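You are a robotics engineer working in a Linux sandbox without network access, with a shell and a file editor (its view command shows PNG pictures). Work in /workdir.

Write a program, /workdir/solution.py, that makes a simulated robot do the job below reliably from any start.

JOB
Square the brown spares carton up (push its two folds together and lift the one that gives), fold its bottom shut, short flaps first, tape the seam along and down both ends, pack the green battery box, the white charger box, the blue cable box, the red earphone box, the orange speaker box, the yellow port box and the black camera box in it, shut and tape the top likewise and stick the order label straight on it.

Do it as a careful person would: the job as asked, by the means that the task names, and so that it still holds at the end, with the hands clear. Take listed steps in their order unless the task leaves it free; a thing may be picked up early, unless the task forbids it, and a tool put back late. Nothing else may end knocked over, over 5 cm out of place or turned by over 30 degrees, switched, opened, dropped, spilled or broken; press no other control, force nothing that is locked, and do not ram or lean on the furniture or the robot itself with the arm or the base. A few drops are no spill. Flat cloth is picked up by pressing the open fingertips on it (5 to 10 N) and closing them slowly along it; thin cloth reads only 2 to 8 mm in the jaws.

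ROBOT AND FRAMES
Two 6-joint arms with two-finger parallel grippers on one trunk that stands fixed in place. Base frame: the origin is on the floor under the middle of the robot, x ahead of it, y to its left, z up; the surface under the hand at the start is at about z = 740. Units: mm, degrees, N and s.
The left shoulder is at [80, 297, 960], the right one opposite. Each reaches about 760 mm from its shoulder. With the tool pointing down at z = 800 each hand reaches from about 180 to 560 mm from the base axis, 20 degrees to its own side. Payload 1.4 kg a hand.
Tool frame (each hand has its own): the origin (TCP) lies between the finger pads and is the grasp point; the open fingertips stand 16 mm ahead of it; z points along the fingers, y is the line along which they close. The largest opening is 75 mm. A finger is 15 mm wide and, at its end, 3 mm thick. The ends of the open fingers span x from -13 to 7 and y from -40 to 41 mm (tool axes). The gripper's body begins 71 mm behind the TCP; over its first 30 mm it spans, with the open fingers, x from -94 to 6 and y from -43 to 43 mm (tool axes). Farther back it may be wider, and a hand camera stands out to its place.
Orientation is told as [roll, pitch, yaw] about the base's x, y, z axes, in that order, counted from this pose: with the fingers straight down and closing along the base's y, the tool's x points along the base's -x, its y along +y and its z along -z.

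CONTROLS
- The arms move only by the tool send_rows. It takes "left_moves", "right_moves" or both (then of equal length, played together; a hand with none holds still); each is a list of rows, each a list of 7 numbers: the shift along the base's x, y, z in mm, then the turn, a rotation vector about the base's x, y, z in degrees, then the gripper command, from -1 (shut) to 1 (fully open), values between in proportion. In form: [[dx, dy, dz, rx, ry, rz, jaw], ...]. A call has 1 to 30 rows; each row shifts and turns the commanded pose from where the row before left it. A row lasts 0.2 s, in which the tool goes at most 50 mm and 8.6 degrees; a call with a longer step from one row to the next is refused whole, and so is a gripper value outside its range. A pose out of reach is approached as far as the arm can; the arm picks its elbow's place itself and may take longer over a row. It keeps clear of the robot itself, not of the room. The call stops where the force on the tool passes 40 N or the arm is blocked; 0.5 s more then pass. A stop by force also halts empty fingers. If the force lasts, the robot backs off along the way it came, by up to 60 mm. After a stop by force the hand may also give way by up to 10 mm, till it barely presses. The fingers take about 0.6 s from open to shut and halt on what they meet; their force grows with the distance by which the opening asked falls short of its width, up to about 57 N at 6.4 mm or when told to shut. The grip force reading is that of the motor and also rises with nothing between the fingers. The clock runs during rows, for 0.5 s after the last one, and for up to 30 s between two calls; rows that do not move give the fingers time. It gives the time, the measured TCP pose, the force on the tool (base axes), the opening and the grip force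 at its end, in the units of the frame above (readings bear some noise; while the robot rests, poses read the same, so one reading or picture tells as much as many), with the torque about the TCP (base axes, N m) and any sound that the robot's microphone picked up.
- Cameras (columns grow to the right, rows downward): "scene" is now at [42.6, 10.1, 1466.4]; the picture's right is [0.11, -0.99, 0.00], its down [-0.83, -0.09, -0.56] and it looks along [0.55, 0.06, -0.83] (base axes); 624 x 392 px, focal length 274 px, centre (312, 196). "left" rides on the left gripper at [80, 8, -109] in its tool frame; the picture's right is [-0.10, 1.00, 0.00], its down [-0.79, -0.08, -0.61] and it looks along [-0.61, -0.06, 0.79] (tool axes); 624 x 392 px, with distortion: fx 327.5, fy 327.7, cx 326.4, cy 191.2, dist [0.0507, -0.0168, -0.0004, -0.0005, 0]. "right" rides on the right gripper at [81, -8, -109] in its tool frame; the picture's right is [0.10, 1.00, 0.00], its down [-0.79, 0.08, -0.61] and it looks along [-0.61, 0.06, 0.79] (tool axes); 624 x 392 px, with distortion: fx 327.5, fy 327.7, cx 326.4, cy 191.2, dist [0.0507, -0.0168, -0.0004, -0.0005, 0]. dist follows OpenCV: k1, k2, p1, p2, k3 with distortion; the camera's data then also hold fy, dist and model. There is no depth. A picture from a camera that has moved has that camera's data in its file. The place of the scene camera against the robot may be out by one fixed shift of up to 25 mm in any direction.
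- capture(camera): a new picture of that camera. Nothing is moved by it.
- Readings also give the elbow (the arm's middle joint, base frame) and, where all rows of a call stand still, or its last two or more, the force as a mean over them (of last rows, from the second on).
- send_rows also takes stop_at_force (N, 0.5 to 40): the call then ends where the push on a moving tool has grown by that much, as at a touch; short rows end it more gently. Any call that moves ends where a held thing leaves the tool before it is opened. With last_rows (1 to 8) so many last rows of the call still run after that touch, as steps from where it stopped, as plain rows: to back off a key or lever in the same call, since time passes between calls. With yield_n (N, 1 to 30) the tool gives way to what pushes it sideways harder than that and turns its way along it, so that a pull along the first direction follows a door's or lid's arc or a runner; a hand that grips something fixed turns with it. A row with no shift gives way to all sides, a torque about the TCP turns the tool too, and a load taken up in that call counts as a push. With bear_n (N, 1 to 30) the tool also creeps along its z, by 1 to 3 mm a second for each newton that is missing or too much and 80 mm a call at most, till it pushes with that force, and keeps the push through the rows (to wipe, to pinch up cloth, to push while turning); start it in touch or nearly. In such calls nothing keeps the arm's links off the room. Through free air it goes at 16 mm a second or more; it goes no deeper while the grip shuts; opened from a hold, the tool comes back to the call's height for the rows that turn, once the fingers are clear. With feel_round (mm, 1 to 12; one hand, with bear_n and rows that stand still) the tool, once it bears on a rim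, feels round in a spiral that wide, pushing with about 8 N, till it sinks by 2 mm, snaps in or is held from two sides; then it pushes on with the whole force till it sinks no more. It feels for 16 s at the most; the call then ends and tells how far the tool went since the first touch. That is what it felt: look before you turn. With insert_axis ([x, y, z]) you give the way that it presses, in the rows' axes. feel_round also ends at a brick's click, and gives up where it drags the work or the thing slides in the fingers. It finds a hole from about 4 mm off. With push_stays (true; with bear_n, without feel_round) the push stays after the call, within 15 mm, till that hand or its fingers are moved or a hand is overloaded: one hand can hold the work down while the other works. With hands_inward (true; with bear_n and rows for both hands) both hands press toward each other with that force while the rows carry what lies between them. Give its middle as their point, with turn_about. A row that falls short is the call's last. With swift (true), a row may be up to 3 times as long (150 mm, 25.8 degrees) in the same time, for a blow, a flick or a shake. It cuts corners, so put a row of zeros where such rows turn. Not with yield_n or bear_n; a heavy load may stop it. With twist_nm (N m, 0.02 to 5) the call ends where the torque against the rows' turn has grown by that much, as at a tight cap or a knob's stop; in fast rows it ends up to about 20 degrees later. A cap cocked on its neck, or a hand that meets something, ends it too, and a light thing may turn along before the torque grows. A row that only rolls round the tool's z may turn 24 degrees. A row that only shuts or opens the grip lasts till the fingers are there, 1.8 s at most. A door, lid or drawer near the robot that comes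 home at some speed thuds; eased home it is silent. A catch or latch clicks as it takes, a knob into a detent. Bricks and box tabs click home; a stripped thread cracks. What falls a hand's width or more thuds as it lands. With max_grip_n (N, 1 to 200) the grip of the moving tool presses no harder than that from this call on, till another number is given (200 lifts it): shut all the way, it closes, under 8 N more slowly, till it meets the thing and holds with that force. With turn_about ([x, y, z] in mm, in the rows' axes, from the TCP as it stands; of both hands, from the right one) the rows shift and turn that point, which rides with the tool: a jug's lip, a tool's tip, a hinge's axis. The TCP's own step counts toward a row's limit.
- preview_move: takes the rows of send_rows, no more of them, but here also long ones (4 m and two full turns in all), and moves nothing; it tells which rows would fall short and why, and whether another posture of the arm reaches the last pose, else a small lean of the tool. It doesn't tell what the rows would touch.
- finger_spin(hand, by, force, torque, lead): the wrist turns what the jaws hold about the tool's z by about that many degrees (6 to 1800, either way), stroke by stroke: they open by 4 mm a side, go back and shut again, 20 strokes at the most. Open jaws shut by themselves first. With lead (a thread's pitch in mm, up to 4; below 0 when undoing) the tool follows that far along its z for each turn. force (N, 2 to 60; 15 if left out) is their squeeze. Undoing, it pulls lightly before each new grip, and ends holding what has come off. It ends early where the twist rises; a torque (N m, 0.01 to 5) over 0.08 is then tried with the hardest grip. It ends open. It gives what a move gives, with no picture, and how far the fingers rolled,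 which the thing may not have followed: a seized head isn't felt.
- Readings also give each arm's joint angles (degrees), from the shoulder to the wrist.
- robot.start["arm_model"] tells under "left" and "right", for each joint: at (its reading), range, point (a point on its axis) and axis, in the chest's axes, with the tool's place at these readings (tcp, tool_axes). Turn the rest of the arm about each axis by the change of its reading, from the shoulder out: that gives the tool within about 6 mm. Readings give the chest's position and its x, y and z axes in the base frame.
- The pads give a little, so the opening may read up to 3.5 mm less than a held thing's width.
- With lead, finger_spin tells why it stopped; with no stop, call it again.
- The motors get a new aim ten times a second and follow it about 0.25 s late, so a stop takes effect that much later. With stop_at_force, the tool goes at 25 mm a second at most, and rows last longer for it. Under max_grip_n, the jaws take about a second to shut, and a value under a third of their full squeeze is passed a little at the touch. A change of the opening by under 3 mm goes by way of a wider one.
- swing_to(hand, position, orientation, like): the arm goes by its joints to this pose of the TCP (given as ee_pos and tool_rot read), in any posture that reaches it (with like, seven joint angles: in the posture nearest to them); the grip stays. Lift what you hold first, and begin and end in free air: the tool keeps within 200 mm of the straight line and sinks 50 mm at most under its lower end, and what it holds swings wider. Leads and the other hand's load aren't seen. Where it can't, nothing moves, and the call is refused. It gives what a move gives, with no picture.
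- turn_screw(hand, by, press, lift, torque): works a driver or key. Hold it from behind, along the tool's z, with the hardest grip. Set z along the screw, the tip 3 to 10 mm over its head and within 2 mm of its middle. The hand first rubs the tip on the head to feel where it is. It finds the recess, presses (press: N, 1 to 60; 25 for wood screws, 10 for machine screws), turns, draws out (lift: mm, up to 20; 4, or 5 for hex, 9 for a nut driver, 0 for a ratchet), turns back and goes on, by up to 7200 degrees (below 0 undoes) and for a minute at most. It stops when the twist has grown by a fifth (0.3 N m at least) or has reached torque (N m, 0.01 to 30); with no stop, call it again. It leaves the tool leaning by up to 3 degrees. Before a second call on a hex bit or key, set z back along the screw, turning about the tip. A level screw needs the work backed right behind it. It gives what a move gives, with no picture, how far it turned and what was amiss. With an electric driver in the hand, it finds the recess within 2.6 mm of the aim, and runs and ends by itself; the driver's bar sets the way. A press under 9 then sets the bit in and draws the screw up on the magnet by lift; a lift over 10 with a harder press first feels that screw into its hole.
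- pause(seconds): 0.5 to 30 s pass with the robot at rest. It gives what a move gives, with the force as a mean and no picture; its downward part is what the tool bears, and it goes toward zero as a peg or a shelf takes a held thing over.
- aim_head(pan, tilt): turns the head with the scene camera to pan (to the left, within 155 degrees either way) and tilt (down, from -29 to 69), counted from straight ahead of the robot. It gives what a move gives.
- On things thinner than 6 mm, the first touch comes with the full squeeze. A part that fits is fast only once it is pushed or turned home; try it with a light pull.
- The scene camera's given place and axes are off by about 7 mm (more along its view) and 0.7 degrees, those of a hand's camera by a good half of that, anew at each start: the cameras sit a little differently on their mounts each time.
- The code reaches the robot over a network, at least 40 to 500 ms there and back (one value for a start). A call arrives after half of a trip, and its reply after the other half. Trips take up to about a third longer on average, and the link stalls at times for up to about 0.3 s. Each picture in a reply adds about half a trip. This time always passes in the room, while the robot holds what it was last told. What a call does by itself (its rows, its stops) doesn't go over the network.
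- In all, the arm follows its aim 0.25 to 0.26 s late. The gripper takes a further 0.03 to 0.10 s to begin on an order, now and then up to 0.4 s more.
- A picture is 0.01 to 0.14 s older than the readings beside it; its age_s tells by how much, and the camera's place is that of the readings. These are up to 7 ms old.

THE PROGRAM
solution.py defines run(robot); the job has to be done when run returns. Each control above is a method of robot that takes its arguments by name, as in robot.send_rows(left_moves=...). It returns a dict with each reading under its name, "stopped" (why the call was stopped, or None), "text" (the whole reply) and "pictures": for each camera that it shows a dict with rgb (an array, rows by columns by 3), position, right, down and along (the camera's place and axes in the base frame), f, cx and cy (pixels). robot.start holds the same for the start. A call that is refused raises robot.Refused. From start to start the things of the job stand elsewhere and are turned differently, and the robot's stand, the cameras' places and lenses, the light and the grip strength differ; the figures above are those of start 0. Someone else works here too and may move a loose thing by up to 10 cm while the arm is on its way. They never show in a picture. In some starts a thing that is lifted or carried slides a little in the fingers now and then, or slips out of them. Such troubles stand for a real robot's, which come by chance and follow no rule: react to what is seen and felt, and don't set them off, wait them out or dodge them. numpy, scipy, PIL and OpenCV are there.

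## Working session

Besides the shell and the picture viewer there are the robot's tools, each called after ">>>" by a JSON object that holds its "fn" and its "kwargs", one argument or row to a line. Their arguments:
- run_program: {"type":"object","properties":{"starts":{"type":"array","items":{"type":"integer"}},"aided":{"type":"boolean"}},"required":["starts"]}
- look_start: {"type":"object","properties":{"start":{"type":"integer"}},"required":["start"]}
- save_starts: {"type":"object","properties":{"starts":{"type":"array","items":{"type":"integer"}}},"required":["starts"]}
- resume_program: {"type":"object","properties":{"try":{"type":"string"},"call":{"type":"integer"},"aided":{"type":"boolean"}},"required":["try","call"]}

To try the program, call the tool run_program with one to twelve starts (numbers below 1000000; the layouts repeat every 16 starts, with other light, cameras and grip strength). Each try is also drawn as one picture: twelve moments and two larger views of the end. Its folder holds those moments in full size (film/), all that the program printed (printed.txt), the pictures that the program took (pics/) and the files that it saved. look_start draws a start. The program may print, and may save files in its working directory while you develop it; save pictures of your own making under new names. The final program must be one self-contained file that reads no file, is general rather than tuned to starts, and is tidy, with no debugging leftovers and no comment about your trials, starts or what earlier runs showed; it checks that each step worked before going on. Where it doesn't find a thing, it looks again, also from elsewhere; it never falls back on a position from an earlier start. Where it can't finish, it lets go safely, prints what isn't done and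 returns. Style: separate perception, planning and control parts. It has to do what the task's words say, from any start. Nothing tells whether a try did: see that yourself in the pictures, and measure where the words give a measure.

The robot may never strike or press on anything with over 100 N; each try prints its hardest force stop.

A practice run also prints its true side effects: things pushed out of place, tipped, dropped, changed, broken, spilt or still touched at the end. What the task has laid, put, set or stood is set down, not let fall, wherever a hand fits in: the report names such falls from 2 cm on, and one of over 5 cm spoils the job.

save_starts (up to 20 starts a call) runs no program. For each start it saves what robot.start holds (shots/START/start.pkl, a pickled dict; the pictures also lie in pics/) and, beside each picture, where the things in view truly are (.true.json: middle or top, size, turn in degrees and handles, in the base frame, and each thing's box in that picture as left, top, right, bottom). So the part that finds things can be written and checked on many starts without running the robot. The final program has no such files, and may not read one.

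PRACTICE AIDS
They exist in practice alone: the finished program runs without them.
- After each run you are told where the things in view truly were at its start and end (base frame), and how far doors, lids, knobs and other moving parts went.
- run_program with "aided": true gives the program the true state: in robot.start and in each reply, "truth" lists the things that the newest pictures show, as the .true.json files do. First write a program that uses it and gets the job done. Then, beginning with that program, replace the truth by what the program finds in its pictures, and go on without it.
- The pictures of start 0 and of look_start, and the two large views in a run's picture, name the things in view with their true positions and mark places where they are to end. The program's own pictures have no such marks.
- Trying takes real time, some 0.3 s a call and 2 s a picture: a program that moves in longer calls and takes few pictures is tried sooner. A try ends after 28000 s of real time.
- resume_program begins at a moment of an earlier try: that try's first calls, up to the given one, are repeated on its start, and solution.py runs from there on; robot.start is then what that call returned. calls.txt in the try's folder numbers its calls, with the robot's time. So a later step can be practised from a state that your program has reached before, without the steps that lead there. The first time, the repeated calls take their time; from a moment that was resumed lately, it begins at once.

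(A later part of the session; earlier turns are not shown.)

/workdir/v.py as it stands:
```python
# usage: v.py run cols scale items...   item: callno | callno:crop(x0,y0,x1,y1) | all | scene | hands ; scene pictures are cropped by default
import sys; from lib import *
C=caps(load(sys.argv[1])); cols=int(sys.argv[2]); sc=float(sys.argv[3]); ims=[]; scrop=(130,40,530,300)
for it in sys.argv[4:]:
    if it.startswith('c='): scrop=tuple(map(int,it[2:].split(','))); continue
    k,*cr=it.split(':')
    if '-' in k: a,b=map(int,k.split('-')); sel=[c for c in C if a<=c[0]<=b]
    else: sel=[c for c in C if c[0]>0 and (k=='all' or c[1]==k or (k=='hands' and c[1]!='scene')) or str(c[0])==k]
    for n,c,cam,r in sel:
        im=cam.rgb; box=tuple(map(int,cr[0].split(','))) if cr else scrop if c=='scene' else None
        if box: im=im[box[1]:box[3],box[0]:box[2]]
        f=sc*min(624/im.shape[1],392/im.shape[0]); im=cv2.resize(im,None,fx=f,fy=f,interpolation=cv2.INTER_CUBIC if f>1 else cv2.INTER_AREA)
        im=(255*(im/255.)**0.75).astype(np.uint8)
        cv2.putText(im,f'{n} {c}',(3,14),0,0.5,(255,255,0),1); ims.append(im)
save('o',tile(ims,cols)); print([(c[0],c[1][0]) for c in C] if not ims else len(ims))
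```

>>> {"fn": "run_program", "kwargs": {
  "starts": [8],
  "aided": true
}}

```text
start 8: the program crashed; ended at 110 s after 54 calls; force stops 0; side effects: pk carton right is still touched; pk carton left is still touched; picture: runs/022_start8/film.png
truly, at the start (base frame, mm): brown spares carton middle [387.0, 98.0, 742.0], turned -89.0 degrees; green battery box middle [584.0, 106.0, 749.0], turned -150.0 degrees; brown spares carton inside top [342.0, 97.0, 828.0], turned -89.0 degrees; white charger box middle [265.0, 300.0, 757.0], turned -74.0 degrees; blue cable box middle [436.0, 268.0, 752.0], turned -98.0 degrees; red earphone box middle [364.0, 380.0, 754.0], turned -163.0 degrees; orange speaker box middle [585.0, 222.0, 753.0], turned 178.0 degrees; yellow port box middle [310.0, -267.0, 750.0], turned -60.0 degrees; black camera box middle [575.0, 364.0, 751.0], turned 25.0 degrees; order label middle [651.0, -319.0, 815.0], turned -134.0 degrees; brown spares carton back bottom flap middle [295.0, -73.0, 752.0], turned to 0.0 degrees (shut 90.0, open 0.0); brown spares carton front bottom flap middle [293.0, 96.0, 742.0], turned to 0.0 degrees (shut 90.0, open 0.0); brown spares carton back wall middle [389.0, -72.0, 752.0], turned to 178.0 degrees (shut 90.0, open 0.0); brown spares carton left bottom flap middle [296.0, 132.0, 749.0], turned to 0.0 degrees (shut 90.0, open 0.0); brown spares carton left wall middle [386.0, 133.0, 749.0], turned to 2.0 degrees (shut 90.0, open 0.0); brown spares carton back top flap middle [482.0, -71.0, 752.0], turned to 0.0 degrees (shut 90.0, open 0.0)
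truly, at the end (base frame, mm): brown spares carton middle [339.0, -7.0, 886.0], turned -72.0 degrees; green battery box middle [584.0, 106.0, 749.0], turned -150.0 degrees; brown spares carton inside top [422.0, 19.0, 929.0], turned -72.0 degrees; white charger box middle [265.0, 300.0, 757.0], turned -74.0 degrees; blue cable box middle [436.0, 268.0, 752.0], turned -98.0 degrees; red earphone box middle [364.0, 380.0, 754.0], turned -163.0 degrees; orange speaker box middle [585.0, 222.0, 753.0], turned 178.0 degrees; yellow port box middle [310.0, -267.0, 750.0], turned -60.0 degrees; black camera box middle [575.0, 364.0, 751.0], turned 25.0 degrees; order label middle [651.0, -319.0, 815.0], turned -134.0 degrees; brown spares carton left wall middle [385.0, 133.0, 887.0], turned to 87.8 degrees (shut 90.0, open 0.0); brown spares carton right wall middle [460.0, -99.0, 882.0], turned to 87.8 degrees (shut 90.0, open 0.0); brown spares carton right bottom flap middle [449.0, -59.0, 938.0], turned to 77.9 degrees (shut 90.0, open 0.0); brown spares carton left bottom flap middle [398.0, 91.0, 942.0], turned to 77.9 degrees (shut 90.0, open 0.0); brown spares carton left top flap middle [382.0, 134.0, 797.0], turned to 0.5 degrees (shut 90.0, open 0.0); brown spares carton right top flap middle [457.0, -98.0, 792.0], turned to 0.0 degrees (shut 90.0, open 0.0)
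truly, parts that move: brown spares carton back bottom flap turns from 90 (shut) to 0 (open) degrees: 0 at the start, 0 to 0 on the way, 0 at the end; brown spares carton front bottom flap turns from 90 (shut) to 0 (open) degrees: 0 at the start, 0 to 0.6 on the way, 0.5 at the end; brown spares carton back wall turns from 90 (shut) to 0 (open) degrees: 178 at the start, 45 to 178 on the way, 92.2 at the end; brown spares carton left bottom flap turns from 90 (shut) to 0 (open) degrees: 0 at the start, 0 to 145.9 on the way, 77.9 at the end; brown spares carton left wall turns from 90 (shut) to 0 (open) degrees: 2 at the start, 2 to 135 on the way, 87.8 at the end; brown spares carton back top flap turns from 90 (shut) to 0 (open) degrees: 0 at the start, 0 to 0 on the way, -0 at the end; brown spares carton left top flap turns from 90 (shut) to 0 (open) degrees: 0 at the start, 0 to 0.5 on the way, 0.5 at the end; brown spares carton right bottom flap turns from 90 (shut) to 0 (open) degrees: -0 at the start, -0 to 145.9 on the way, 77.9 at the end
0 lt0 rt0 L err[-0.8  2.4  0.2] [ 0.2 -0.4  0. ] F[-0.3 -7.6  0.1] w0.0 R err[ 1.  -0.5 -0.7] [-0.6 -0.7  0.2] F[-0.1  6.7  1.3] w0.1
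#39  [427.  20. 876.] h91 Z [ -0.  -0. -57.] a89 r0 fb1 lb-0 rb0 
shorts 24.692611869505924
#42 s90 [428.  20. 876.] h90 Z [  0.  -0. -57.] a89 r0 bb0 fb1 lb87 rb88 L err[-0.9 13.5  2.1] [2.8 0.1 1.9] F[ 0.6 -2.4 -5.1] w0.0 R err[  0.4 -12.8   2.4] [-2.6 -0.3 -1.6] F[ 0.4  2.2 -4.9] w0.1
#44 stop [428.  20. 876.] h90 Z [  0.   0. -57.] a89 r1 bb0 fb1 lb146 lt0 L err[-1.6  0.9 -1.6] [ 0.5  0.1 -0.3] F[-0.1  2.6 -1. ] w0.0 R err[-1.8 -0.9  1.4] [-0.3  0.4  0.2] F[ 0.8 -2.  -2.8] w0.1
#47 shorts done [428.  20. 876.] h90 Z [ -0.   0. -57.] a89 r1 fb1 lb78 rb78 lt0 
shift -90.0 -5
#52 pinched [428.  19. 876.] h91 Z [ -0.   0. -57.] a89 r1 fb1 lb78 rb78 lt0 L err[-2.2  1.1 -4.4] [0.9 0.5 0.1] F[ 0.  -6.5  1.6] w0.0 R err[-0.2 -0.8  0.5] [-0.7 -0.2 -0.2] F[-0.1  6.9  0.6] w0.1
#54 mid [422.  17. 884.] h108 Z [ -1.   1. -57.] a88 r1 fb0 lb78 rb78 lt0 L err[-5.4 -2.6  0.8] [-0.8  0.8 -0.9] F[ 2.7 -6.4 -0. ] w0.0 R err[ 4.8 -1.4  0.8] [-0.7 -1.5 -0.3] F[-2.7  6.7  1. ] w0.1
Traceback (most recent call last):
  File "solution.py", line 552, in run
    shift(rig,upframe(c),123.5,(0,15),(400,20),65); park(rig); c=tc(rig)
    ~~~~~^^^^^^^^^^^^^^^^^^^^^^^^^^^^^^^^^^^^^^^^^
  File "solution.py", line 529, in shift
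    print('shift',m,p); pinch(rig,frames,[p]*len(frames),half,at)
                        ~~~~~^^^^^^^^^^^^^^^^^^^^^^^^^^^^^^^^^^^^
  File "solution.py", line 507, in pinch
    rig.move(**{h:w[n:] for h,w in ways.items()},speed=80,turn=20); tc(rig,'end',hands=HANDS)
    ~~~~~~~~^^^^^^^^^^^^^^^^^^^^^^^^^^^^^^^^^^^^^^^^^^^^^^^^^^^^^^
  File "solution.py", line 318, in move
    return self.play({hand: track + track[-1:] * rest for hand, track in tracks.items()}, **options)
           ~~~~~~~~~^^^^^^^^^^^^^^^^^^^^^^^^^^^^^^^^^^^^^^^^^^^^^^^^^^^^^^^^^^^^^^^^^^^^^^^^^^^^^^^^
  File "solution.py", line 287, in play
    steps = [self.arms[hand].rows_to(aim) for hand, aim in zip(tracks, aims)]
             ~~~~~~~~~~~~~~~~~~~~~~~^^^^^
  File "solution.py", line 258, in rows_to
    raise Failed(f"the {self.hand} hand cannot reach {np.round(aim.pose.p)} {q}")
<run_path>.Failed: the right hand cannot reach [478. -99. 910.] None
```

```bash
cd /workdir; head -c 2000 runs/022*/printed.txt | tail -n +4; python3 v.py 22 4 0.7 c=150,50,480,300 24-99
```

```text
#11 95 [386.  41. 837.] h93 Z [57.  3.  0.] a103 r1 bb0 lb0 rb0 lt0 L err[-4.9  1.2 -4.1] [ 1.   0.6 -0.2] F[ 0.  -1.8  2.5] w0.0 R err[1.2 9.6 6.8] [ 2.9 -0.4  0.7] F[ 0.2  1.5 -3.4] w48.5
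#15 alone [386.  43. 827.] h92 Z [57.  2. -0.] a100 r1 bb0 rb0 bt-0 lt0 R err[ 2.7 13.   2.7] [ 3.1  0.1 -0.1] F[-0.5 -0.3 -8.1] w48.5
#18 top [383.  86. 803.] h93 Z [57.  3. -0.] a135 r1 bb0 rb0 rt0 R err[-5.9 -2.9  5.9] [0.4 1.6 0.1] F[ 1.5  1.2 -8. ] w48.2
#21 back [383.  27. 828.] h93 Z [57.  3.  0.] a96 r1 bb0 rb0 bt-0 lt0 R err[0.1 4.9 6.3] [ 1.4 -0.3  0.1] F[ 0.7 -0.3 -1.8] w48.0
#23 free [384.  23. 828.] h93 Z [57.  3.  0.] a93 r0 bb0 rb0 bt-0 rt0 
#25  [383.  23. 828.] h93 Z [57.  3.  0.] a93 r1 bb0 lb-0 rb0 lt0 
tumble (-60, 10, np.float64(8.52470158352719))
#30 pinched [385.  21. 829.] h93 Z [57.  3. -0.] a91 r1 lb-0 rb0 lt0 rt0 L err[ 1.2 -0.2 -2.2] [0.1 0.5 1. ] F[-5.4 -2.6  4.7] w0.0 R err[ 2.  -2.  -0.9] [-0.3  0.  -0.8] F[-1.4  6.6  0.8] w0.1
#32 mid [349.  22. 901.] h91 Z [ 44.   1. -36.] a91 r0 lb-0 rb0 lt0 rt0 L err[ 3.3  1.9 -2.6] [ 1.4 -1.2  0.9] F[-1.8 -5.   4.1] w0.0 R err[ 3.8 -1.4 -1.3] [-0.6 -1.3 -0.3] F[-1.3  6.2  1.9] w0.1
#34 end [427.  20. 877.] h90 Z [  0.   0. -57.] a89 r1 lb-0 rb0 lt0 rt0 L err[-0.8  2.4  0.2] [ 0.2 -0.4  0. ] F[-0.3 -7.6  0.1] w0.0 R err[ 1.  -0.5 -0.7] [-0.6 -0.7  0.2] F[-0.1  6.7  1.3] w0.1
#39  [427.  20. 876.] h91 Z [ -0.  -0. -57.] a89 r0 fb1 lb-0 rb0 
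shorts 24.692610
```

```bash
cd /workdir && ls && ls src && cat mk.sh
```

```text
__pycache__
a1.py
a2.py
a3.py
a4.py
fitkin.py
lib.py
mk.sh
mont.py
pics
runs
shots
solution.py
src
st.py
start0
v.py
aid.py
base0.py
cam.py
carton.py
devlog.py
devutil.py
e1.py
e10.py
e11.py
e12.py
e2.py
e3.py
e4.py
e5.py
e6.py
e7.py
e8.py
e9.py
gun0.py
hd.py
kin.py
rig.py
sq.py
#!/bin/bash
cd /workdir/src; cat kin.py cam.py rig.py devlog.py devutil.py "$@" > ../solution.py; python3 -m py_compile ../solution.py; date
```

```bash
cd /workdir && cat src/kin.py src/cam.py src/rig.py
```

```text
import math

import cv2
import numpy as np
from scipy import ndimage, optimize
from scipy.spatial.transform import Rotation

UP = np.array([0.0, 0.0, 1.0])
TOOL_DOWN = np.diag([-1.0, 1.0, -1.0])
HANDS = ("left", "right")


def vec(*values):
    return np.array(values, float)


def unit(v):
    v = np.asarray(v, float)
    return v / np.linalg.norm(v)


def sin(degrees):
    return math.sin(math.radians(degrees))


def cos(degrees):
    return math.cos(math.radians(degrees))


def atan2(y, x):
    return math.degrees(math.atan2(y, x))


def wrap(degrees, period=360.0):
    return (degrees + period / 2) % period - period / 2


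def rot_x(a):
    return np.array([[1, 0, 0], [0, cos(a), -sin(a)], [0, sin(a), cos(a)]])


def rot_y(a):
    return np.array([[cos(a), 0, sin(a)], [0, 1, 0], [-sin(a), 0, cos(a)]])


def rot_z(a):
    return np.array([[cos(a), -sin(a), 0], [sin(a), cos(a), 0], [0, 0, 1]])


def from_rotvec(degrees):
    return cv2.Rodrigues(np.radians(np.asarray(degrees, float)))[0]


def to_rotvec(R):
    return np.degrees(Rotation.from_matrix(R).as_rotvec())


def from_rpy(rpy):
    return rot_z(rpy[2]) @ rot_y(rpy[1]) @ rot_x(rpy[0]) @ TOOL_DOWN


def tool_axes(z, x):
    z = unit(z)
    x = unit(np.asarray(x, float) - z * np.dot(x, z))
    return np.column_stack([x, np.cross(z, x), z])


class Pose:
    """A rigid frame: origin p and axes R."""

    def __init__(self, p=(0, 0, 0), R=None):
        self.p = np.array(p, float)
        self.R = np.eye(3) if R is None else np.array(R, float)

    def __matmul__(self, other):
        return Pose(self.p + self.R @ other.p, self.R @ other.R)

    def __call__(self, points):
        return np.asarray(points, float) @ self.R.T + self.p

    def inv(self):
        return Pose(-self.R.T @ self.p, self.R.T)

    def shifted(self, by):
        return Pose(self.p + by, self.R)

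    def toward(self, other, share):
        turn = to_rotvec(other.R @ self.R.T)
        return Pose(self.p + share * (other.p - self.p), from_rotvec(share * turn) @ self.R)

    def gap(self, other):
        return np.linalg.norm(other.p - self.p), np.linalg.norm(to_rotvec(other.R @ self.R.T))


class Kinematics:
    LOW = vec(-148, -88, 2, -88, 2, -118)
    HIGH = vec(173, 118, 175, 88, 178, 118)
    UPPER, FORE, FORE_BEND, WRIST = 264.0, math.hypot(245, 60), atan2(60, 245), 74.0
    TCP = vec(44.0, 0.0, 166.3)

    def __init__(self, hand):
        self.side = 1.0 if hand == "right" else -1.0
        self.base = vec(60.0, -300.0 * self.side, 960.0)

    def chain(self, q):
        turn = rot_z(self.side * q[0])
        shoulder = self.base + turn @ vec(20, 0, 0)
        elbow = shoulder + turn @ rot_y(q[1]) @ UP * self.UPPER
        wrist = elbow + turn @ rot_y(q[1] + q[2] - self.FORE_BEND) @ UP * self.FORE
        pitched = turn @ rot_y(q[1] + q[2] + q[3] - 180)
        knuckle = wrist - pitched @ UP * self.WRIST
        R = pitched @ rot_x(-self.side * (q[4] - 90)) @ rot_z(-self.side * q[5]) @ TOOL_DOWN
        points = [self.base, shoulder, elbow, wrist, knuckle, knuckle]
        axes = [self.side * UP, turn[:, 1], turn[:, 1], turn[:, 1], -self.side * pitched[:, 0], self.side * R[:, 2]]
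        return np.array(points), np.array(axes), Pose(knuckle + R @ self.TCP, R)

    def forward(self, q):
        return self.chain(q)[2]

    def jacobian(self, q):
        points, axes, tool = self.chain(q)
        return np.vstack([np.cross(axes, tool.p - points).T / 1000, axes.T])

    def inverse(self, pose):
        knuckle = pose.p - pose.R @ self.TCP - self.base
        heading = atan2(knuckle[1], knuckle[0])
        M = rot_z(-heading) @ pose.R @ TOOL_DOWN
        pitch = atan2(M[0, 2], M[2, 2])
        swing = -math.degrees(math.asin(np.clip(M[1, 2], -1, 1)))
        roll = atan2(M[1, 0], M[1, 1])
        out = math.hypot(knuckle[0], knuckle[1]) - 20 + self.WRIST * sin(pitch)
        up = knuckle[2] + self.WRIST * cos(pitch)
        bend = (out ** 2 + up ** 2 - self.UPPER ** 2 - self.FORE ** 2) / (2 * self.UPPER * self.FORE)
        if abs(bend) > 1:
            return None
        bend = math.degrees(math.acos(bend))
        shoulder = atan2(out, up) - atan2(self.FORE * sin(bend), self.UPPER + self.FORE * cos(bend))
        elbow = bend + self.FORE_BEND
        return vec(self.side * heading, shoulder, elbow, wrap(pitch + 180 - shoulder - elbow),
                   90 - self.side * swing, -self.side * roll)

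    def margin(self, pose):
        q = self.inverse(pose)
        if q is None:
            return -90.0
        return min((q - self.LOW).min(), (self.HIGH - q).min(), q[2] - self.FORE_BEND - 5)
TABLE = 740.0


class Camera:
    """A picture with its lens and its place (x right, y down, z along the view)."""

    def __init__(self, picture, pose=None):
        self.picture = picture
        self.rgb = np.ascontiguousarray(picture["rgb"])
        self.K = np.array([[picture["f"], 0, picture["cx"]], [0, picture.get("fy", picture["f"]), picture["cy"]], [0, 0, 1.0]])
        self.dist = np.array(picture.get("dist", np.zeros(5)), float)
        self.pose = pose or Pose(picture["position"], tool_axes(picture["along"], picture["right"]))

    def placed(self, pose):
        return Camera(self.picture, pose)

    def project(self, points):
        local = self.pose.inv()(points)
        xy = local[..., :2] / np.maximum(local[..., 2:], 1e-3)
        r2 = np.minimum((xy ** 2).sum(-1, keepdims=True), 2.5)
        xy = xy * (1 + self.dist[0] * r2 + self.dist[1] * r2 ** 2)
        return xy * self.K[[0, 1], [0, 1]] + self.K[:2, 2] - 0.5

    def rays(self, pixels):
        pixels = np.asarray(pixels, float)
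        xy = cv2.undistortPoints(pixels.reshape(-1, 1, 2) + 0.5, self.K, self.dist).reshape(pixels.shape)
        return np.concatenate([xy, np.ones_like(xy[..., :1])], -1) @ self.pose.R.T

    def on_plane(self, pixels, height, normal=UP):
        rays = self.rays(pixels)
        return self.pose.p + rays * ((height - self.pose.p @ normal) / (rays @ normal))[..., None]

    def sample(self, points, image=None):
        px = self.project(points).astype(np.float32)
        return cv2.remap(self.rgb if image is None else image, px[..., 0], px[..., 1], cv2.INTER_LINEAR)
class Failed(Exception):
    """A step that cannot be carried through."""


class Aim:
    """Where a hand is to be, how far open, and with what force it is to push there."""

    def __init__(self, pose, jaw=None, push=(0, 0, 0)):
        self.pose, self.jaw, self.push = pose, jaw, np.array(push, float)

    def toward(self, other, share):
        return Aim(self.pose.toward(other.pose, share), self.jaw + share * (other.jaw - self.jaw),
                   self.push + share * (other.push - self.push))


class Arm:
    """One arm: turns wanted true poses into commands that allow for offsets, friction and load."""

    STIFFNESS = vec(80, 80, 80, 10, 10, 10)
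    FRICTION = vec(0.42, 1.12, 1.0, 1.0, 1.1, 0.97)
    DROOP = vec(0, 0.18, 0.1, 0, 0, 0)
    FLEX = vec(0.0, 0.0, 0.0, 1.0, 1.0, 1.0)
    TIP = vec(-3, 0, 16)

    def __init__(self, hand, readings):
        self.hand = hand
        self.kin = Kinematics(hand)
        self.offset = np.zeros(6)
        self.read(readings)
        self.restart()
        self.aim = Aim(self.pose, self.width if self.width > 3 else 0.0)
        self.weight, self.weight_at, self.push_at = 0.0, np.zeros(3), self.TIP

    def read(self, readings):
        self.joints = np.delete(np.array(readings[self.hand + "_joint angles"], float), 2)
        self.read_pose = Pose(readings[self.hand + "_ee_pos"], from_rpy(readings[self.hand + "_tool_rot"]))
        self.width = readings[self.hand + "_gripper_width"]
        self.force = np.array(readings[self.hand + "_wrist_force"], float)

    def restart(self):
        self.command, self.sent = self.read_pose, self.joints
        self.lead = np.zeros(6)
        self.trim = np.zeros(6)
        self.wanted = self.joints + self.offset

    @property
    def torque(self):
        """What the joints exert beyond the arm's own weight and friction."""
        return np.radians(self.sent - self.joints - self.lead * self.FRICTION + self.DROOP) * self.STIFFNESS

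    @property
    def angles(self):
        return self.joints + self.offset - self.FLEX * self.torque

    @property
    def pose(self):
        return self.kin.forward(self.angles)

    def push(self):
        """The force that the hand exerts at its working point."""
        points, axes, tool = self.kin.chain(self.angles)
        levers = np.cross(axes, tool(self.push_at) - points) / 1000
        torque = self.torque - np.cross(axes, tool(self.weight_at) - points) @ UP * self.weight / 1000
        trust = 1 / (np.radians(self.FRICTION) * self.STIFFNESS)
        return np.linalg.lstsq(levers * trust[:, None], torque * trust, rcond=None)[0]

    def give(self, q, push):
        points, axes, tool = self.kin.chain(q)
        torque = np.zeros(6)
        for force, at in ((push, self.push_at), (UP * self.weight, self.weight_at)):
            torque += np.cross(axes, tool(at) - points) @ force / 1000
        return np.degrees(torque / self.STIFFNESS) + self.FLEX * torque

    def rows_to(self, aim):
        q = self.kin.inverse(aim.pose)
        if q is None or (q < self.kin.LOW - 6).any() or (q > self.kin.HIGH + 6).any():
            raise Failed(f"the {self.hand} hand cannot reach {np.round(aim.pose.p)} {q}")
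        self.lead = np.clip(self.lead + (q - self.wanted) / 0.25, -1, 1)
        self.wanted, self.aim = q, aim
        q = q - self.offset + self.lead * self.FRICTION - self.DROOP + self.give(q, aim.push) + self.trim
        self.sent = np.clip(q, self.kin.LOW + vec(1, 1, 17, 0.5, 1, 1), self.kin.HIGH - 0.5)
        target = self.kin.forward(self.sent)
        step = np.r_[target.p - self.command.p, to_rotvec(target.R @ self.command.R.T)]
        self.command = target
        return step


class Rig:
    """Both arms and the cameras."""

    def __init__(self, robot):
        self.robot = robot
        self.reply = robot.start
        self.arms = {hand: Arm(hand, robot.start) for hand in HANDS}
        self.left, self.right = self.arms["left"], self.arms["right"]

    def take(self, reply):
        self.reply = reply
        for arm in self.arms.values():
            arm.read(reply)

    def play(self, tracks, **options):
        """Play one aim a row for each hand in tracks; False if the robot stopped on the way."""
        rows = {hand: [] for hand in tracks}
        for aims in zip(*tracks.values()):
            steps = [self.arms[hand].rows_to(aim) for hand, aim in zip(tracks, aims)]
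            parts = math.ceil(max(max(np.linalg.norm(s[:3]) / 49, np.linalg.norm(s[3:]) / 8.4, 0.1) for s in steps))
            for hand, aim, step in zip(tracks, aims, steps):
                rows[hand] += [[*map(float, step / parts), float(np.clip(aim.jaw / 37.5 - 1, -1, 1))]] * parts
        for first in range(0, len(rows[hand]), 30):
            self.take(self.robot.send_rows(**{h + "_moves": r[first:first + 30] for h, r in rows.items()}, **options))
            if self.reply["stopped"] or "out of reach" in self.reply["text"]:
                for hand in tracks:
                    arm = self.arms[hand]
                    arm.restart()
                    arm.aim = Aim(arm.pose, arm.aim.jaw)
                return False
        return True

    def move(self, speed=150.0, turn=38.0, rest=0, grip=None, **ways):
        """Lead hands through their aims (or poses) on straight lines, in step with each other."""
        ways = {hand: list(way) if isinstance(way, (list, tuple)) else [way] for hand, way in ways.items()}
        tracks = {hand: [] for hand in ways}
        at = {hand: self.arms[hand].aim for hand in ways}
        for index in range(max(map(len, ways.values()))):
            goals = {}
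            for hand, way in ways.items():
                goal = way[min(index, len(way) - 1)]
                goal = goal if isinstance(goal, Aim) else Aim(goal)
                goals[hand] = Aim(goal.pose, at[hand].jaw if goal.jaw is None else goal.jaw, goal.push)
            gaps = [at[hand].pose.gap(goals[hand].pose) for hand in ways]
            count = math.ceil(max(max(far / speed, angle / turn, 0.01) for far, angle in gaps) / 0.2)
            for hand in ways:
                tracks[hand] += [at[hand].toward(goals[hand], (k + 1) / count) for k in range(count)]
            at = goals
        options = {} if grip is None else {"max_grip_n": grip}
        return self.play({hand: track + track[-1:] * rest for hand, track in tracks.items()}, **options)

    def travel(self, **goals):
        """Bring hands to aims by their joints."""
        goals = {hand: goal if isinstance(goal, Aim) else Aim(goal) for hand, goal in goals.items()}
        ends = {hand: (self.arms[hand].wanted, self.arms[hand].kin.inverse(goal.pose)) for hand, goal in goals.items()}
        if any(b is None for a, b in ends.values()):
            raise Failed("a pose is out of reach")
        count = math.ceil(max(np.abs(b - a).max() for a, b in ends.values()) / 5) + 1
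        tracks = {}
        for hand, (a, b) in ends.items():
            arm = self.arms[hand]
            jaw = arm.aim.jaw if goals[hand].jaw is None else goals[hand].jaw
            tracks[hand] = [Aim(arm.kin.forward(a + (b - a) * (k + 1) / count), jaw) for k in range(count)]
        return self.play(tracks)

    def jaws(self, rest=3, grip=None, **widths):
        aims = {hand: Aim(self.arms[hand].aim.pose, width, self.arms[hand].aim.push) for hand, width in widths.items()}
        return self.move(rest=rest, grip=grip, **aims)

    def look(self, name):
        return Camera(self.robot.capture(camera=name)["pictures"][name])
```

```bash
cd /workdir && cat src/devlog.py src/devutil.py src/carton.py src/aid.py src/sq.py src/hd.py src/gun0.py src/e12.py; cat st.py
```

```text
import pickle, traceback, signal, time, os, threading
class Watchdog(BaseException): pass
_W={'t0':time.time(),'cpu':time.process_time(),'limit':1500}
def _watch():
    import _thread
    for _ in range(100000):
        time.sleep(2)
        over=max(time.process_time()-_W['cpu']-60,time.time()-_W['t0']-_W['limit']-200)
        if over>0: _thread.interrupt_main()
        if over>30: os._exit(3)
def _arm_watchdog():
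    def bite(*a): raise Watchdog('cpu')
    try:
        signal.signal(signal.SIGPROF,bite); signal.setitimer(signal.ITIMER_PROF,60,5)
    except ValueError:
        if not _W.get('th'): _W['th']=threading.Thread(target=_watch,daemon=True); _W['th'].start(); print('thread watchdog')
    _W['cpu']=time.process_time()
    if time.time()-_W['t0']>_W['limit']: raise Watchdog('real time')
np.set_printoptions(precision=1,suppress=True,linewidth=200)
def to_rpy(R): return Rotation.from_matrix(R@TOOL_DOWN).as_euler('xyz',degrees=True)
class Logged:
    def __init__(s,robot):
        s._r=robot; s.start=robot.start; s.Refused=robot.Refused; s.n=0; s.state=None; s.f=open('log.pkl','wb'); s._put('start',{},robot.start); s.truth={}
        s._tr(robot.start); _W['t0']=time.time(); _arm_watchdog()
    def _tr(s,r):
        for t in r.get('truth') or []: s.truth[t['name'].replace('brown spares ','')]=t
    def _put(s,name,kw,r):
        d=dict(r); d['pictures']={c:dict(p,rgb=cv2.imencode('.png',p['rgb'])[1]) for c,p in r.get('pictures',{}).items()}
        pickle.dump((s.n,name,kw,d),s.f); s.f.flush()
    def note(s,**kw):
        pickle.dump((s.n,'note',kw,{}),s.f); s.f.flush()
    def __getattr__(s,name):
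        fn=getattr(s._r,name)
        def call(**kw):
            s.n+=1; _arm_watchdog()
            r=fn(**kw); s._put(name,kw,dict(r,state=s.state() if s.state else None)); s._tr(r); return r
        return call
KEEP={}
def freeze(o):
    if isinstance(o,dict): return {k:freeze(v) for k,v in o.items()}
    if isinstance(o,(list,tuple)): return type(o)(freeze(v) for v in o)
    if type(o).__name__ in globals() and hasattr(o,'__dict__'): return {'__c':type(o).__name__,'__d':freeze(o.__dict__)}
    return o.copy() if isinstance(o,np.ndarray) else o
def thaw(o):
    if isinstance(o,dict):
        if '__c' in o: x=object.__new__(globals()[o['__c']]); x.__dict__.update(thaw(o['__d'])); return x
        return {k:thaw(v) for k,v in o.items()}
    if isinstance(o,(list,tuple)): return type(o)(thaw(v) for v in o)
    return o
KNOWN=('time_s','left_','right_','chest','head pan','left joints','right joints','stops so far')
def dev(robot,state=None):
    robot=Logged(robot)
    if 'STATE' in globals(): robot.start=dict(pickle.loads(READ),**robot.start)
    rig=Rig(robot)
    robot.state=lambda:freeze({'arms':{h:{k:v for k,v in a.__dict__.items() if k!='kin'} for h,a in rig.arms.items()},'keep':KEEP})
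    if 'STATE' in globals():
        S=thaw(pickle.loads(STATE)); KEEP.update(S['keep'])
        for h,a in rig.arms.items(): a.__dict__.update(S['arms'][h])
        if 'left_ee_pos' in robot.start: rig.take(robot.start)
    take=rig.take
    def take2(r):
        take(r)
        extra=[l for l in r['text'].split('\n') if not l.startswith(KNOWN)]
        if extra: print('   #%d !!'%robot.n,' | '.join(extra)[:330])
    rig.take=take2
    return robot,rig
def setoff(rig,l,r):
    for a,o in ((rig.left,l),(rig.right,r)):
        a.offset=vec(*o); a.restart(); a.aim=Aim(a.pose,a.aim.jaw)
def hs(rig,*hands):
    return ' '.join('%s err%s %s F%s w%.1f'%(h[0].upper(),a.pose.p-a.aim.pose.p,to_rotvec(a.pose.R@a.aim.pose.R.T),a.push(),a.width) for h,a in rig.arms.items() if h in (hands or HANDS))
def tr(rig,tag='',cam='scene',hands=(),things=()):
    r=rig.robot.capture(camera=cam); T={t['name'].replace('brown spares ',''):t for t in r.get('truth') or []}
    c=T.get('carton')
    s=' '.join('%s=%d'%(''.join(w[0] for w in n.split()[1:]).replace('f','F',1 if n.split()[1]=='front' else 0),t['now']) for n,t in sorted(T.items(),key=lambda e:e[0].split()[::-1]) if 'now' in t and 'carton' in n)
    print('#%d %.0fs %s'%(rig.robot.n,rig.reply['time_s'],tag),(c['centre'],c['yaw'],c['tilt']) if c else '',s,'|',hs(rig,*hands))
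    for n in things:
        for m in T:
            if n in m: print('    ',T[m])
    return T
def tip(p,R): return Pose(vec(*p)-R@Arm.TIP,R)
OFF={8:([-0.4,0,0,0.8,0.5,0],[0.7,-0.8,0.6,-1,1.9,-1]),0:([0.07,-0.44,0.59,0.93,3.37,-4.36],[-0.34,-0.55,0.87,-0.22,0.7,3.5])}
def lookat(arm,eye,target,roll=0):
    """tool pose whose camera is at eye and has target in the free upper part of the picture; best roll near given"""
    best=None; d=unit(vec(*target)-eye); v=unit(vec(-0.36,0,0.93)); A=tool_axes(v,[1,0,0])
    for r in range(-180,180,10):
        R=tool_axes(d,[0,0,-1] if abs(d[2])<.95 else [-1,0,0])@rot_z(r)@A.T; P=Pose(vec(*eye)-R@vec(80,0,-109),R)
        s=min(arm.kin.margin(P),15)-abs(wrap(r-roll))*0.05
        if best is None or s>best[0]: best=s,P
    return best[1]
class Carton:
    """The carton's frame has x along the long walls, y across and z from bottom to top."""

    LONG, WIDE, HIGH, CARD, FLAP = 240.0, 170.0, 101.0, 3.5, 85.0

    def __init__(self, pose, angle=90.0):
        self.pose, self.angle = pose, angle
def true_carton(rig,cams=('scene',)):
    T={}
    for c in cams: T.update({t['name'].replace('brown spares ',''):t for t in rig.robot.capture(camera=c)['truth']})
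    return carton_from_truth(T)
def carton_from_truth(T):
    P=[];N=[]
    for n,t in T.items():
        w=n.split()
        if w[0]!='carton' or n in('carton inside','carton leaflet'): continue
        if len(w)==1: N.append(('front',0)); P.append(t['centre'])
        elif w[2]=='wall': N.append((w[1],0)); P.append(t['centre'])
        else: N.append((w[1],(1 if w[2]=='top' else -1)*(50.5 if w[1] in('front','back') else 47))); P.append(t['pivot'])
    a=np.mean([180-T[n]['now'] if 'back' in n else T[n]['now'] for n in ('carton back wall','carton left wall','carton right wall') if n in T] or [90])
    e=vec(-cos(a),sin(a),0); m=vec(sin(a),cos(a),0)
    W={'front':-85*e-[0,1.75,0],'back':85*e+[0,1.75,0],'left':[120,0,0]+1.75*m,'right':[-120,0,0]-1.75*m}
    M=np.array([W[w]+[0,0,z] for w,z in N]); P=np.array(P,float)
    R=Rotation.align_vectors(P-P.mean(0),M-M.mean(0))[0].as_matrix()
    c=Carton(Pose(P.mean(0)-R@M.mean(0),R),a); c.res=np.abs(c.pose(M)-P).max()
    c.flaps={''.join(w[0] for w in n.split()[1:3]):t['now'] for n,t in sorted(T.items(),key=lambda e:e[0].split()[::-1]) if n.endswith('flap')}
    return c
def tc(rig,tag='',cams=('scene',),hands=()):
    c=true_carton(rig,cams); R=c.pose.R
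    print('#%d %s'%(rig.robot.n,tag),c.pose.p.round(),'h%.0f Z'%atan2(R[1,0],R[0,0]),(R[:,2]*57).round(),'a%.0f r%.0f'%(c.angle,c.res),' '.join('%s%.0f'%i for i in c.flaps.items()),hs(rig,*hands) if hands else '')
    return c
def park(rig): rig.travel(left=Aim(Pose([270,330,1030],from_rpy([0,-25,0])),0),right=Aim(Pose([270,-330,1030],from_rpy([0,-25,0])),0))
def square(rig,C,shift=70,tops=(145,)):
    W=48
    RL=lambda r:C.R@from_rpy([-r,-10,0]); RR=lambda r:C.R@from_rpy([r,-20,0])
    low=vec(-3,-W/2,16); rig.right.push_at=low
    cage=lambda p,r:Pose(C(p)-RR(r)@low,RR(r))
    rig.travel(left=Aim(tip(C([0,135,60]),RL(17)),0),right=Aim(cage([0,-302,80],24),W))
    rig.move(left=tip(C([0,132,12]),RL(17)),right=cage([0,-302,15],24),speed=80)
    rig.move(left=tip(C([0,128,0]),RL(17)),right=cage([0,-302,5],24),speed=30)
    def aims(f,a,rl=20,rr=24,s=0,down=0):
        Cc=vec(0,-120-170*cos(a),3.5+170*sin(a)); d=unit(vec(0,120,3.5)-Cc)
        depth=np.interp(a,[0,30],[4,W*sin(rr)-4]); out=max(depth/math.tan(math.radians(180-a))+3.5/sin(a),-depth*0.4) if a>30 else -2
        return Aim(tip(C([0,124-s-(18*cos(a)/sin(a) if s else 0),20 if s else 0]),RL(rl)),push=-C.R@d*f*[1,1,0]-UP*(0 if s else 1.5)),Aim(cage(Cc+[0,-out-s,-depth],rr),push=C.R@d*f-down*UP)
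    def sq(*A,**k):
        l,r=zip(*[aims(*a) for a in A]); rig.move(left=l,right=r,speed=50,turn=20,**k)
    sq((3,2),(3,2),(6,2),(6,2),rest=1); tc(rig,'6',hands=HANDS); assert rig.left.push()[1]<-3
    sq((10,6),(12,12),(16,12),(20,12),(24,12),rest=4); tc(rig,'12',hands=HANDS)
    assert rig.left.push()[1]<-10
    sq((22,16),(18,22),(12,30),(9,40),(6,50,25),(5,60,30)); tc(rig,'60',hands=HANDS)
    sq((5,60,30,24,1,2),(4,70,32,24,shift),(4,80,34,24,shift),(3.5,95,38,24,shift)); tc(rig,'95',hands=HANDS)
    A=lambda a,f:aims(0,a,0,np.interp(a,[90,140],[24,14]),shift,f)[1]
    rig.move(right=aims(3,95,0,24,shift,8)[1])
    rig.move(left=rig.left.aim.pose.shifted(C.R@[0,40,10])); rig.move(left=rig.left.aim.pose.shifted(C.R@[0,140,100])); tc(rig,'alone',hands=['right'])
    back=95; assert true_carton(rig).angle>70
    for k,(top,wait) in enumerate(tops):
        rig.move(right=[aims(np.interp(a,[95,125],[3,0]),a,0,np.interp(a,[90,140],[24,14]),shift,np.interp(a,[100,140],[8,4]))[1] for a in np.linspace(back,top,5)],speed=60,rest=2); tc(rig,'top',hands=['right'])
        if wait: rig.take(rig.robot.pause(seconds=wait))
        back=top-50
        rig.move(right=[A(a,f) for a,f in zip(np.linspace(top,back,5),(3,2,1,0,0))],speed=60); tc(rig,'back',hands=['right'])
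        at=rig.right.aim.pose
        rig.move(right=at.shifted(C.R@[0,-30,40]),speed=60); c=tc(rig,'free')
        if k<len(tops)-1:
            back=c.angle-5; rig.move(right=[A(back,0).pose.shifted([0,0,45]),A(back,0)])
    rig.right.push_at=Arm.TIP
    return c
def margin(rig,ways): return min(rig.arms[h].kin.margin(a.pose if isinstance(a,Aim) else a) for h,w in ways.items() for a in w)
SIDE={'left':1,'right':-1}
def pinch_aim(F,hand,half,at,pitch,force,gap=0,lean=37,lift=0):
    s=SIDE[hand]; R=F.R@from_rpy([-s*lean,pitch,0])
    return Aim(tip(F([at[0],s*(half+2+gap),at[1]]),R),0,-s*force*F.R[:,1]+lift*UP)
def pinch(rig,frames,pitches,half,at,force=7):
    ways={h:[pinch_aim(F,h,half,at,p,force,lift=0.4) for F,p in zip(frames,pitches)] for h in HANDS}
    a=lambda k,g,f=0:{h:pinch_aim(frames[k],h,half,at,pitches[k],f,g) for h in HANDS}
    rig.travel(**a(0,55)); rig.move(**a(0,8),speed=100); rig.move(**a(0,0,2),speed=20); rig.move(**a(0,0,force),rest=1); tc(rig,'pinched',hands=HANDS)
    n=len(frames)//2
    rig.move(**{h:w[:n] for h,w in ways.items()},speed=80,turn=20); tc(rig,'mid',hands=HANDS)
    rig.move(**{h:w[n:] for h,w in ways.items()},speed=80,turn=20); tc(rig,'end',hands=HANDS)
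    rig.move(**a(-1,0,2)); rig.move(**a(-1,8),speed=20); rig.move(**a(-1,55))
def tumble(rig,F,half,ahead,down,at,goal,yaw):
    y0=atan2(F.R[1,0],F.R[0,0]); best=None
    def frame(t):
        s=min(t/60,1); R=rot_z(y0+s*(yaw-y0))@rot_y(t); edge=vec(ahead,0,-down)
        e0=F(edge); e1=vec(*goal,0)+rot_z(yaw)@rot_y(90)@edge
        e=e0+s*(e1-e0); e[2]=TABLE+np.interp(t,[0,10,50,65,90],[0,7,7,-3,-1])
        return Pose(e-R@edge,R)
    ts=np.linspace(0,90,10); frames=[frame(t) for t in ts]
    for p0 in range(-80,-30,5):
        for p1 in range(-25,11,5):
            ps=[min(p0+t,p1)-t for t in ts]
            m=margin(rig,{h:[pinch_aim(frames[k],h,half,at,ps[k],0,g) for k,g in ((0,55),(0,0),(3,0),(6,0),(9,0),(9,55))] for h in HANDS})
            sc=min(m,7)*100+p1-p0
            if best is None or sc>best[0]: best=sc,ps,p0,p1,m
    print('tumble',best[2:])
    pinch(rig,frames,best[1],half,at)
def shift(rig,F,half,at,goal,yaw):
    y0=atan2(F.R[1,0],F.R[0,0])
    frames=[Pose(F.p+s*(vec(*goal,F.p[2])-F.p)+UP*z,rot_z(y0+s*(yaw-y0))) for s,z in ((0,0),(0,6),(.25,6),(.5,6),(.75,6),(1,6),(1,-1))]
    m,p=max((margin(rig,{h:[pinch_aim(G,h,half,at,p,0,g) for G in frames for g in (0,55)] for h in HANDS}),p) for p in range(-55,0,5))
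    print('shift',m,p); pinch(rig,frames,[p]*len(frames),half,at)
def upframe(c,k=0):
    """level frame at the centre with y along the carton's axis k, pointing left"""
    n=c.pose.R[:,k]*np.sign(c.pose.R[1,k]); return Pose(c.pose.p,rot_z(atan2(n[1],n[0])-90))
def flap_aim(U,hand,half,z0,th,r,R,f,off,x=0):
    s=SIDE[hand]; m=vec(0,s*cos(th),sin(th))
    return Aim(tip(U(vec(x,s*(half-r*sin(th)),z0+r*cos(th))+m*off),U.R@R),0,-f*U.R@m)
def shorts(rig,U,top=147):
    A=lambda th,f,off:{h:flap_aim(U,h,120,47,th,63,rot_y(-12)@rot_z(-90*SIDE[h])@from_rpy([0,-22,0]),f,off) for h in HANDS}
    W=lambda L:{h:[A(*l)[h] for l in L] for h in HANDS}
    print('shorts',margin(rig,W([(0,0,60),(30,0,10),(90,0,0),(147,0,0)])))
    rig.travel(**A(0,0,60))
    rig.move(**W([(0,0,25),(20,1,16),(40,2,11),(65,3,8),(90,3,6)]),speed=70); tc(rig,'s90',hands=HANDS)
    rig.move(**W([(110,3,8),(130,3,10),(top,3,11)]),speed=60,rest=1); tc(rig,'stop',hands=HANDS)
    rig.move(**W([(120,1,9),(90,0,8),(60,0,30),(35,0,50)]),speed=100)
    park(rig); return tc(rig,'shorts done')
ROLLER=vec(140,-57,0)
def gunpose(P,h,lam):
    e=vec(cos(h),sin(h),0); R=tool_axes([sin(h),-cos(h),0],sin(lam)*e-cos(lam)*UP)
    return Pose(vec(*P)-R@ROLLER,R)
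def run(robot):
    robot,rig=dev(robot); setoff(rig,*OFF[8])
    c=robot.truth['carton']; C=Pose([*c['centre'][:2],740],rot_z(c['yaw']+90))
    c=square(rig,C,tops=((135,20),)); park(rig); c=tc(rig)
    assert abs(c.angle-90)<12
    tumble(rig,upframe(c),123.5,136,88.5,(0,20),(420,20),0); park(rig); c=tc(rig)
    c=shorts(rig,upframe(c))
    shift(rig,upframe(c),123.5,(0,15),(400,20),65); park(rig); c=tc(rig)
# st.py RUN CALL -> src/state.py (program state at that call, for resume_program; put state.py in mk.sh args)
import sys; from lib import *
L=load(sys.argv[1],False); n=int(sys.argv[2])
e=[r for k,fn,kw,r in L if k==n and fn!='note'][0]
rd=[r for k,fn,kw,r in L if k<=n and 'left_ee_pos' in r][-1]
rd={k:v for k,v in rd.items() if k not in('state','pictures','truth')}
open('src/state.py','w').write('STATE=%r\nREAD=%r\n'%(pickle.dumps(e['state']),pickle.dumps(rd)))
```

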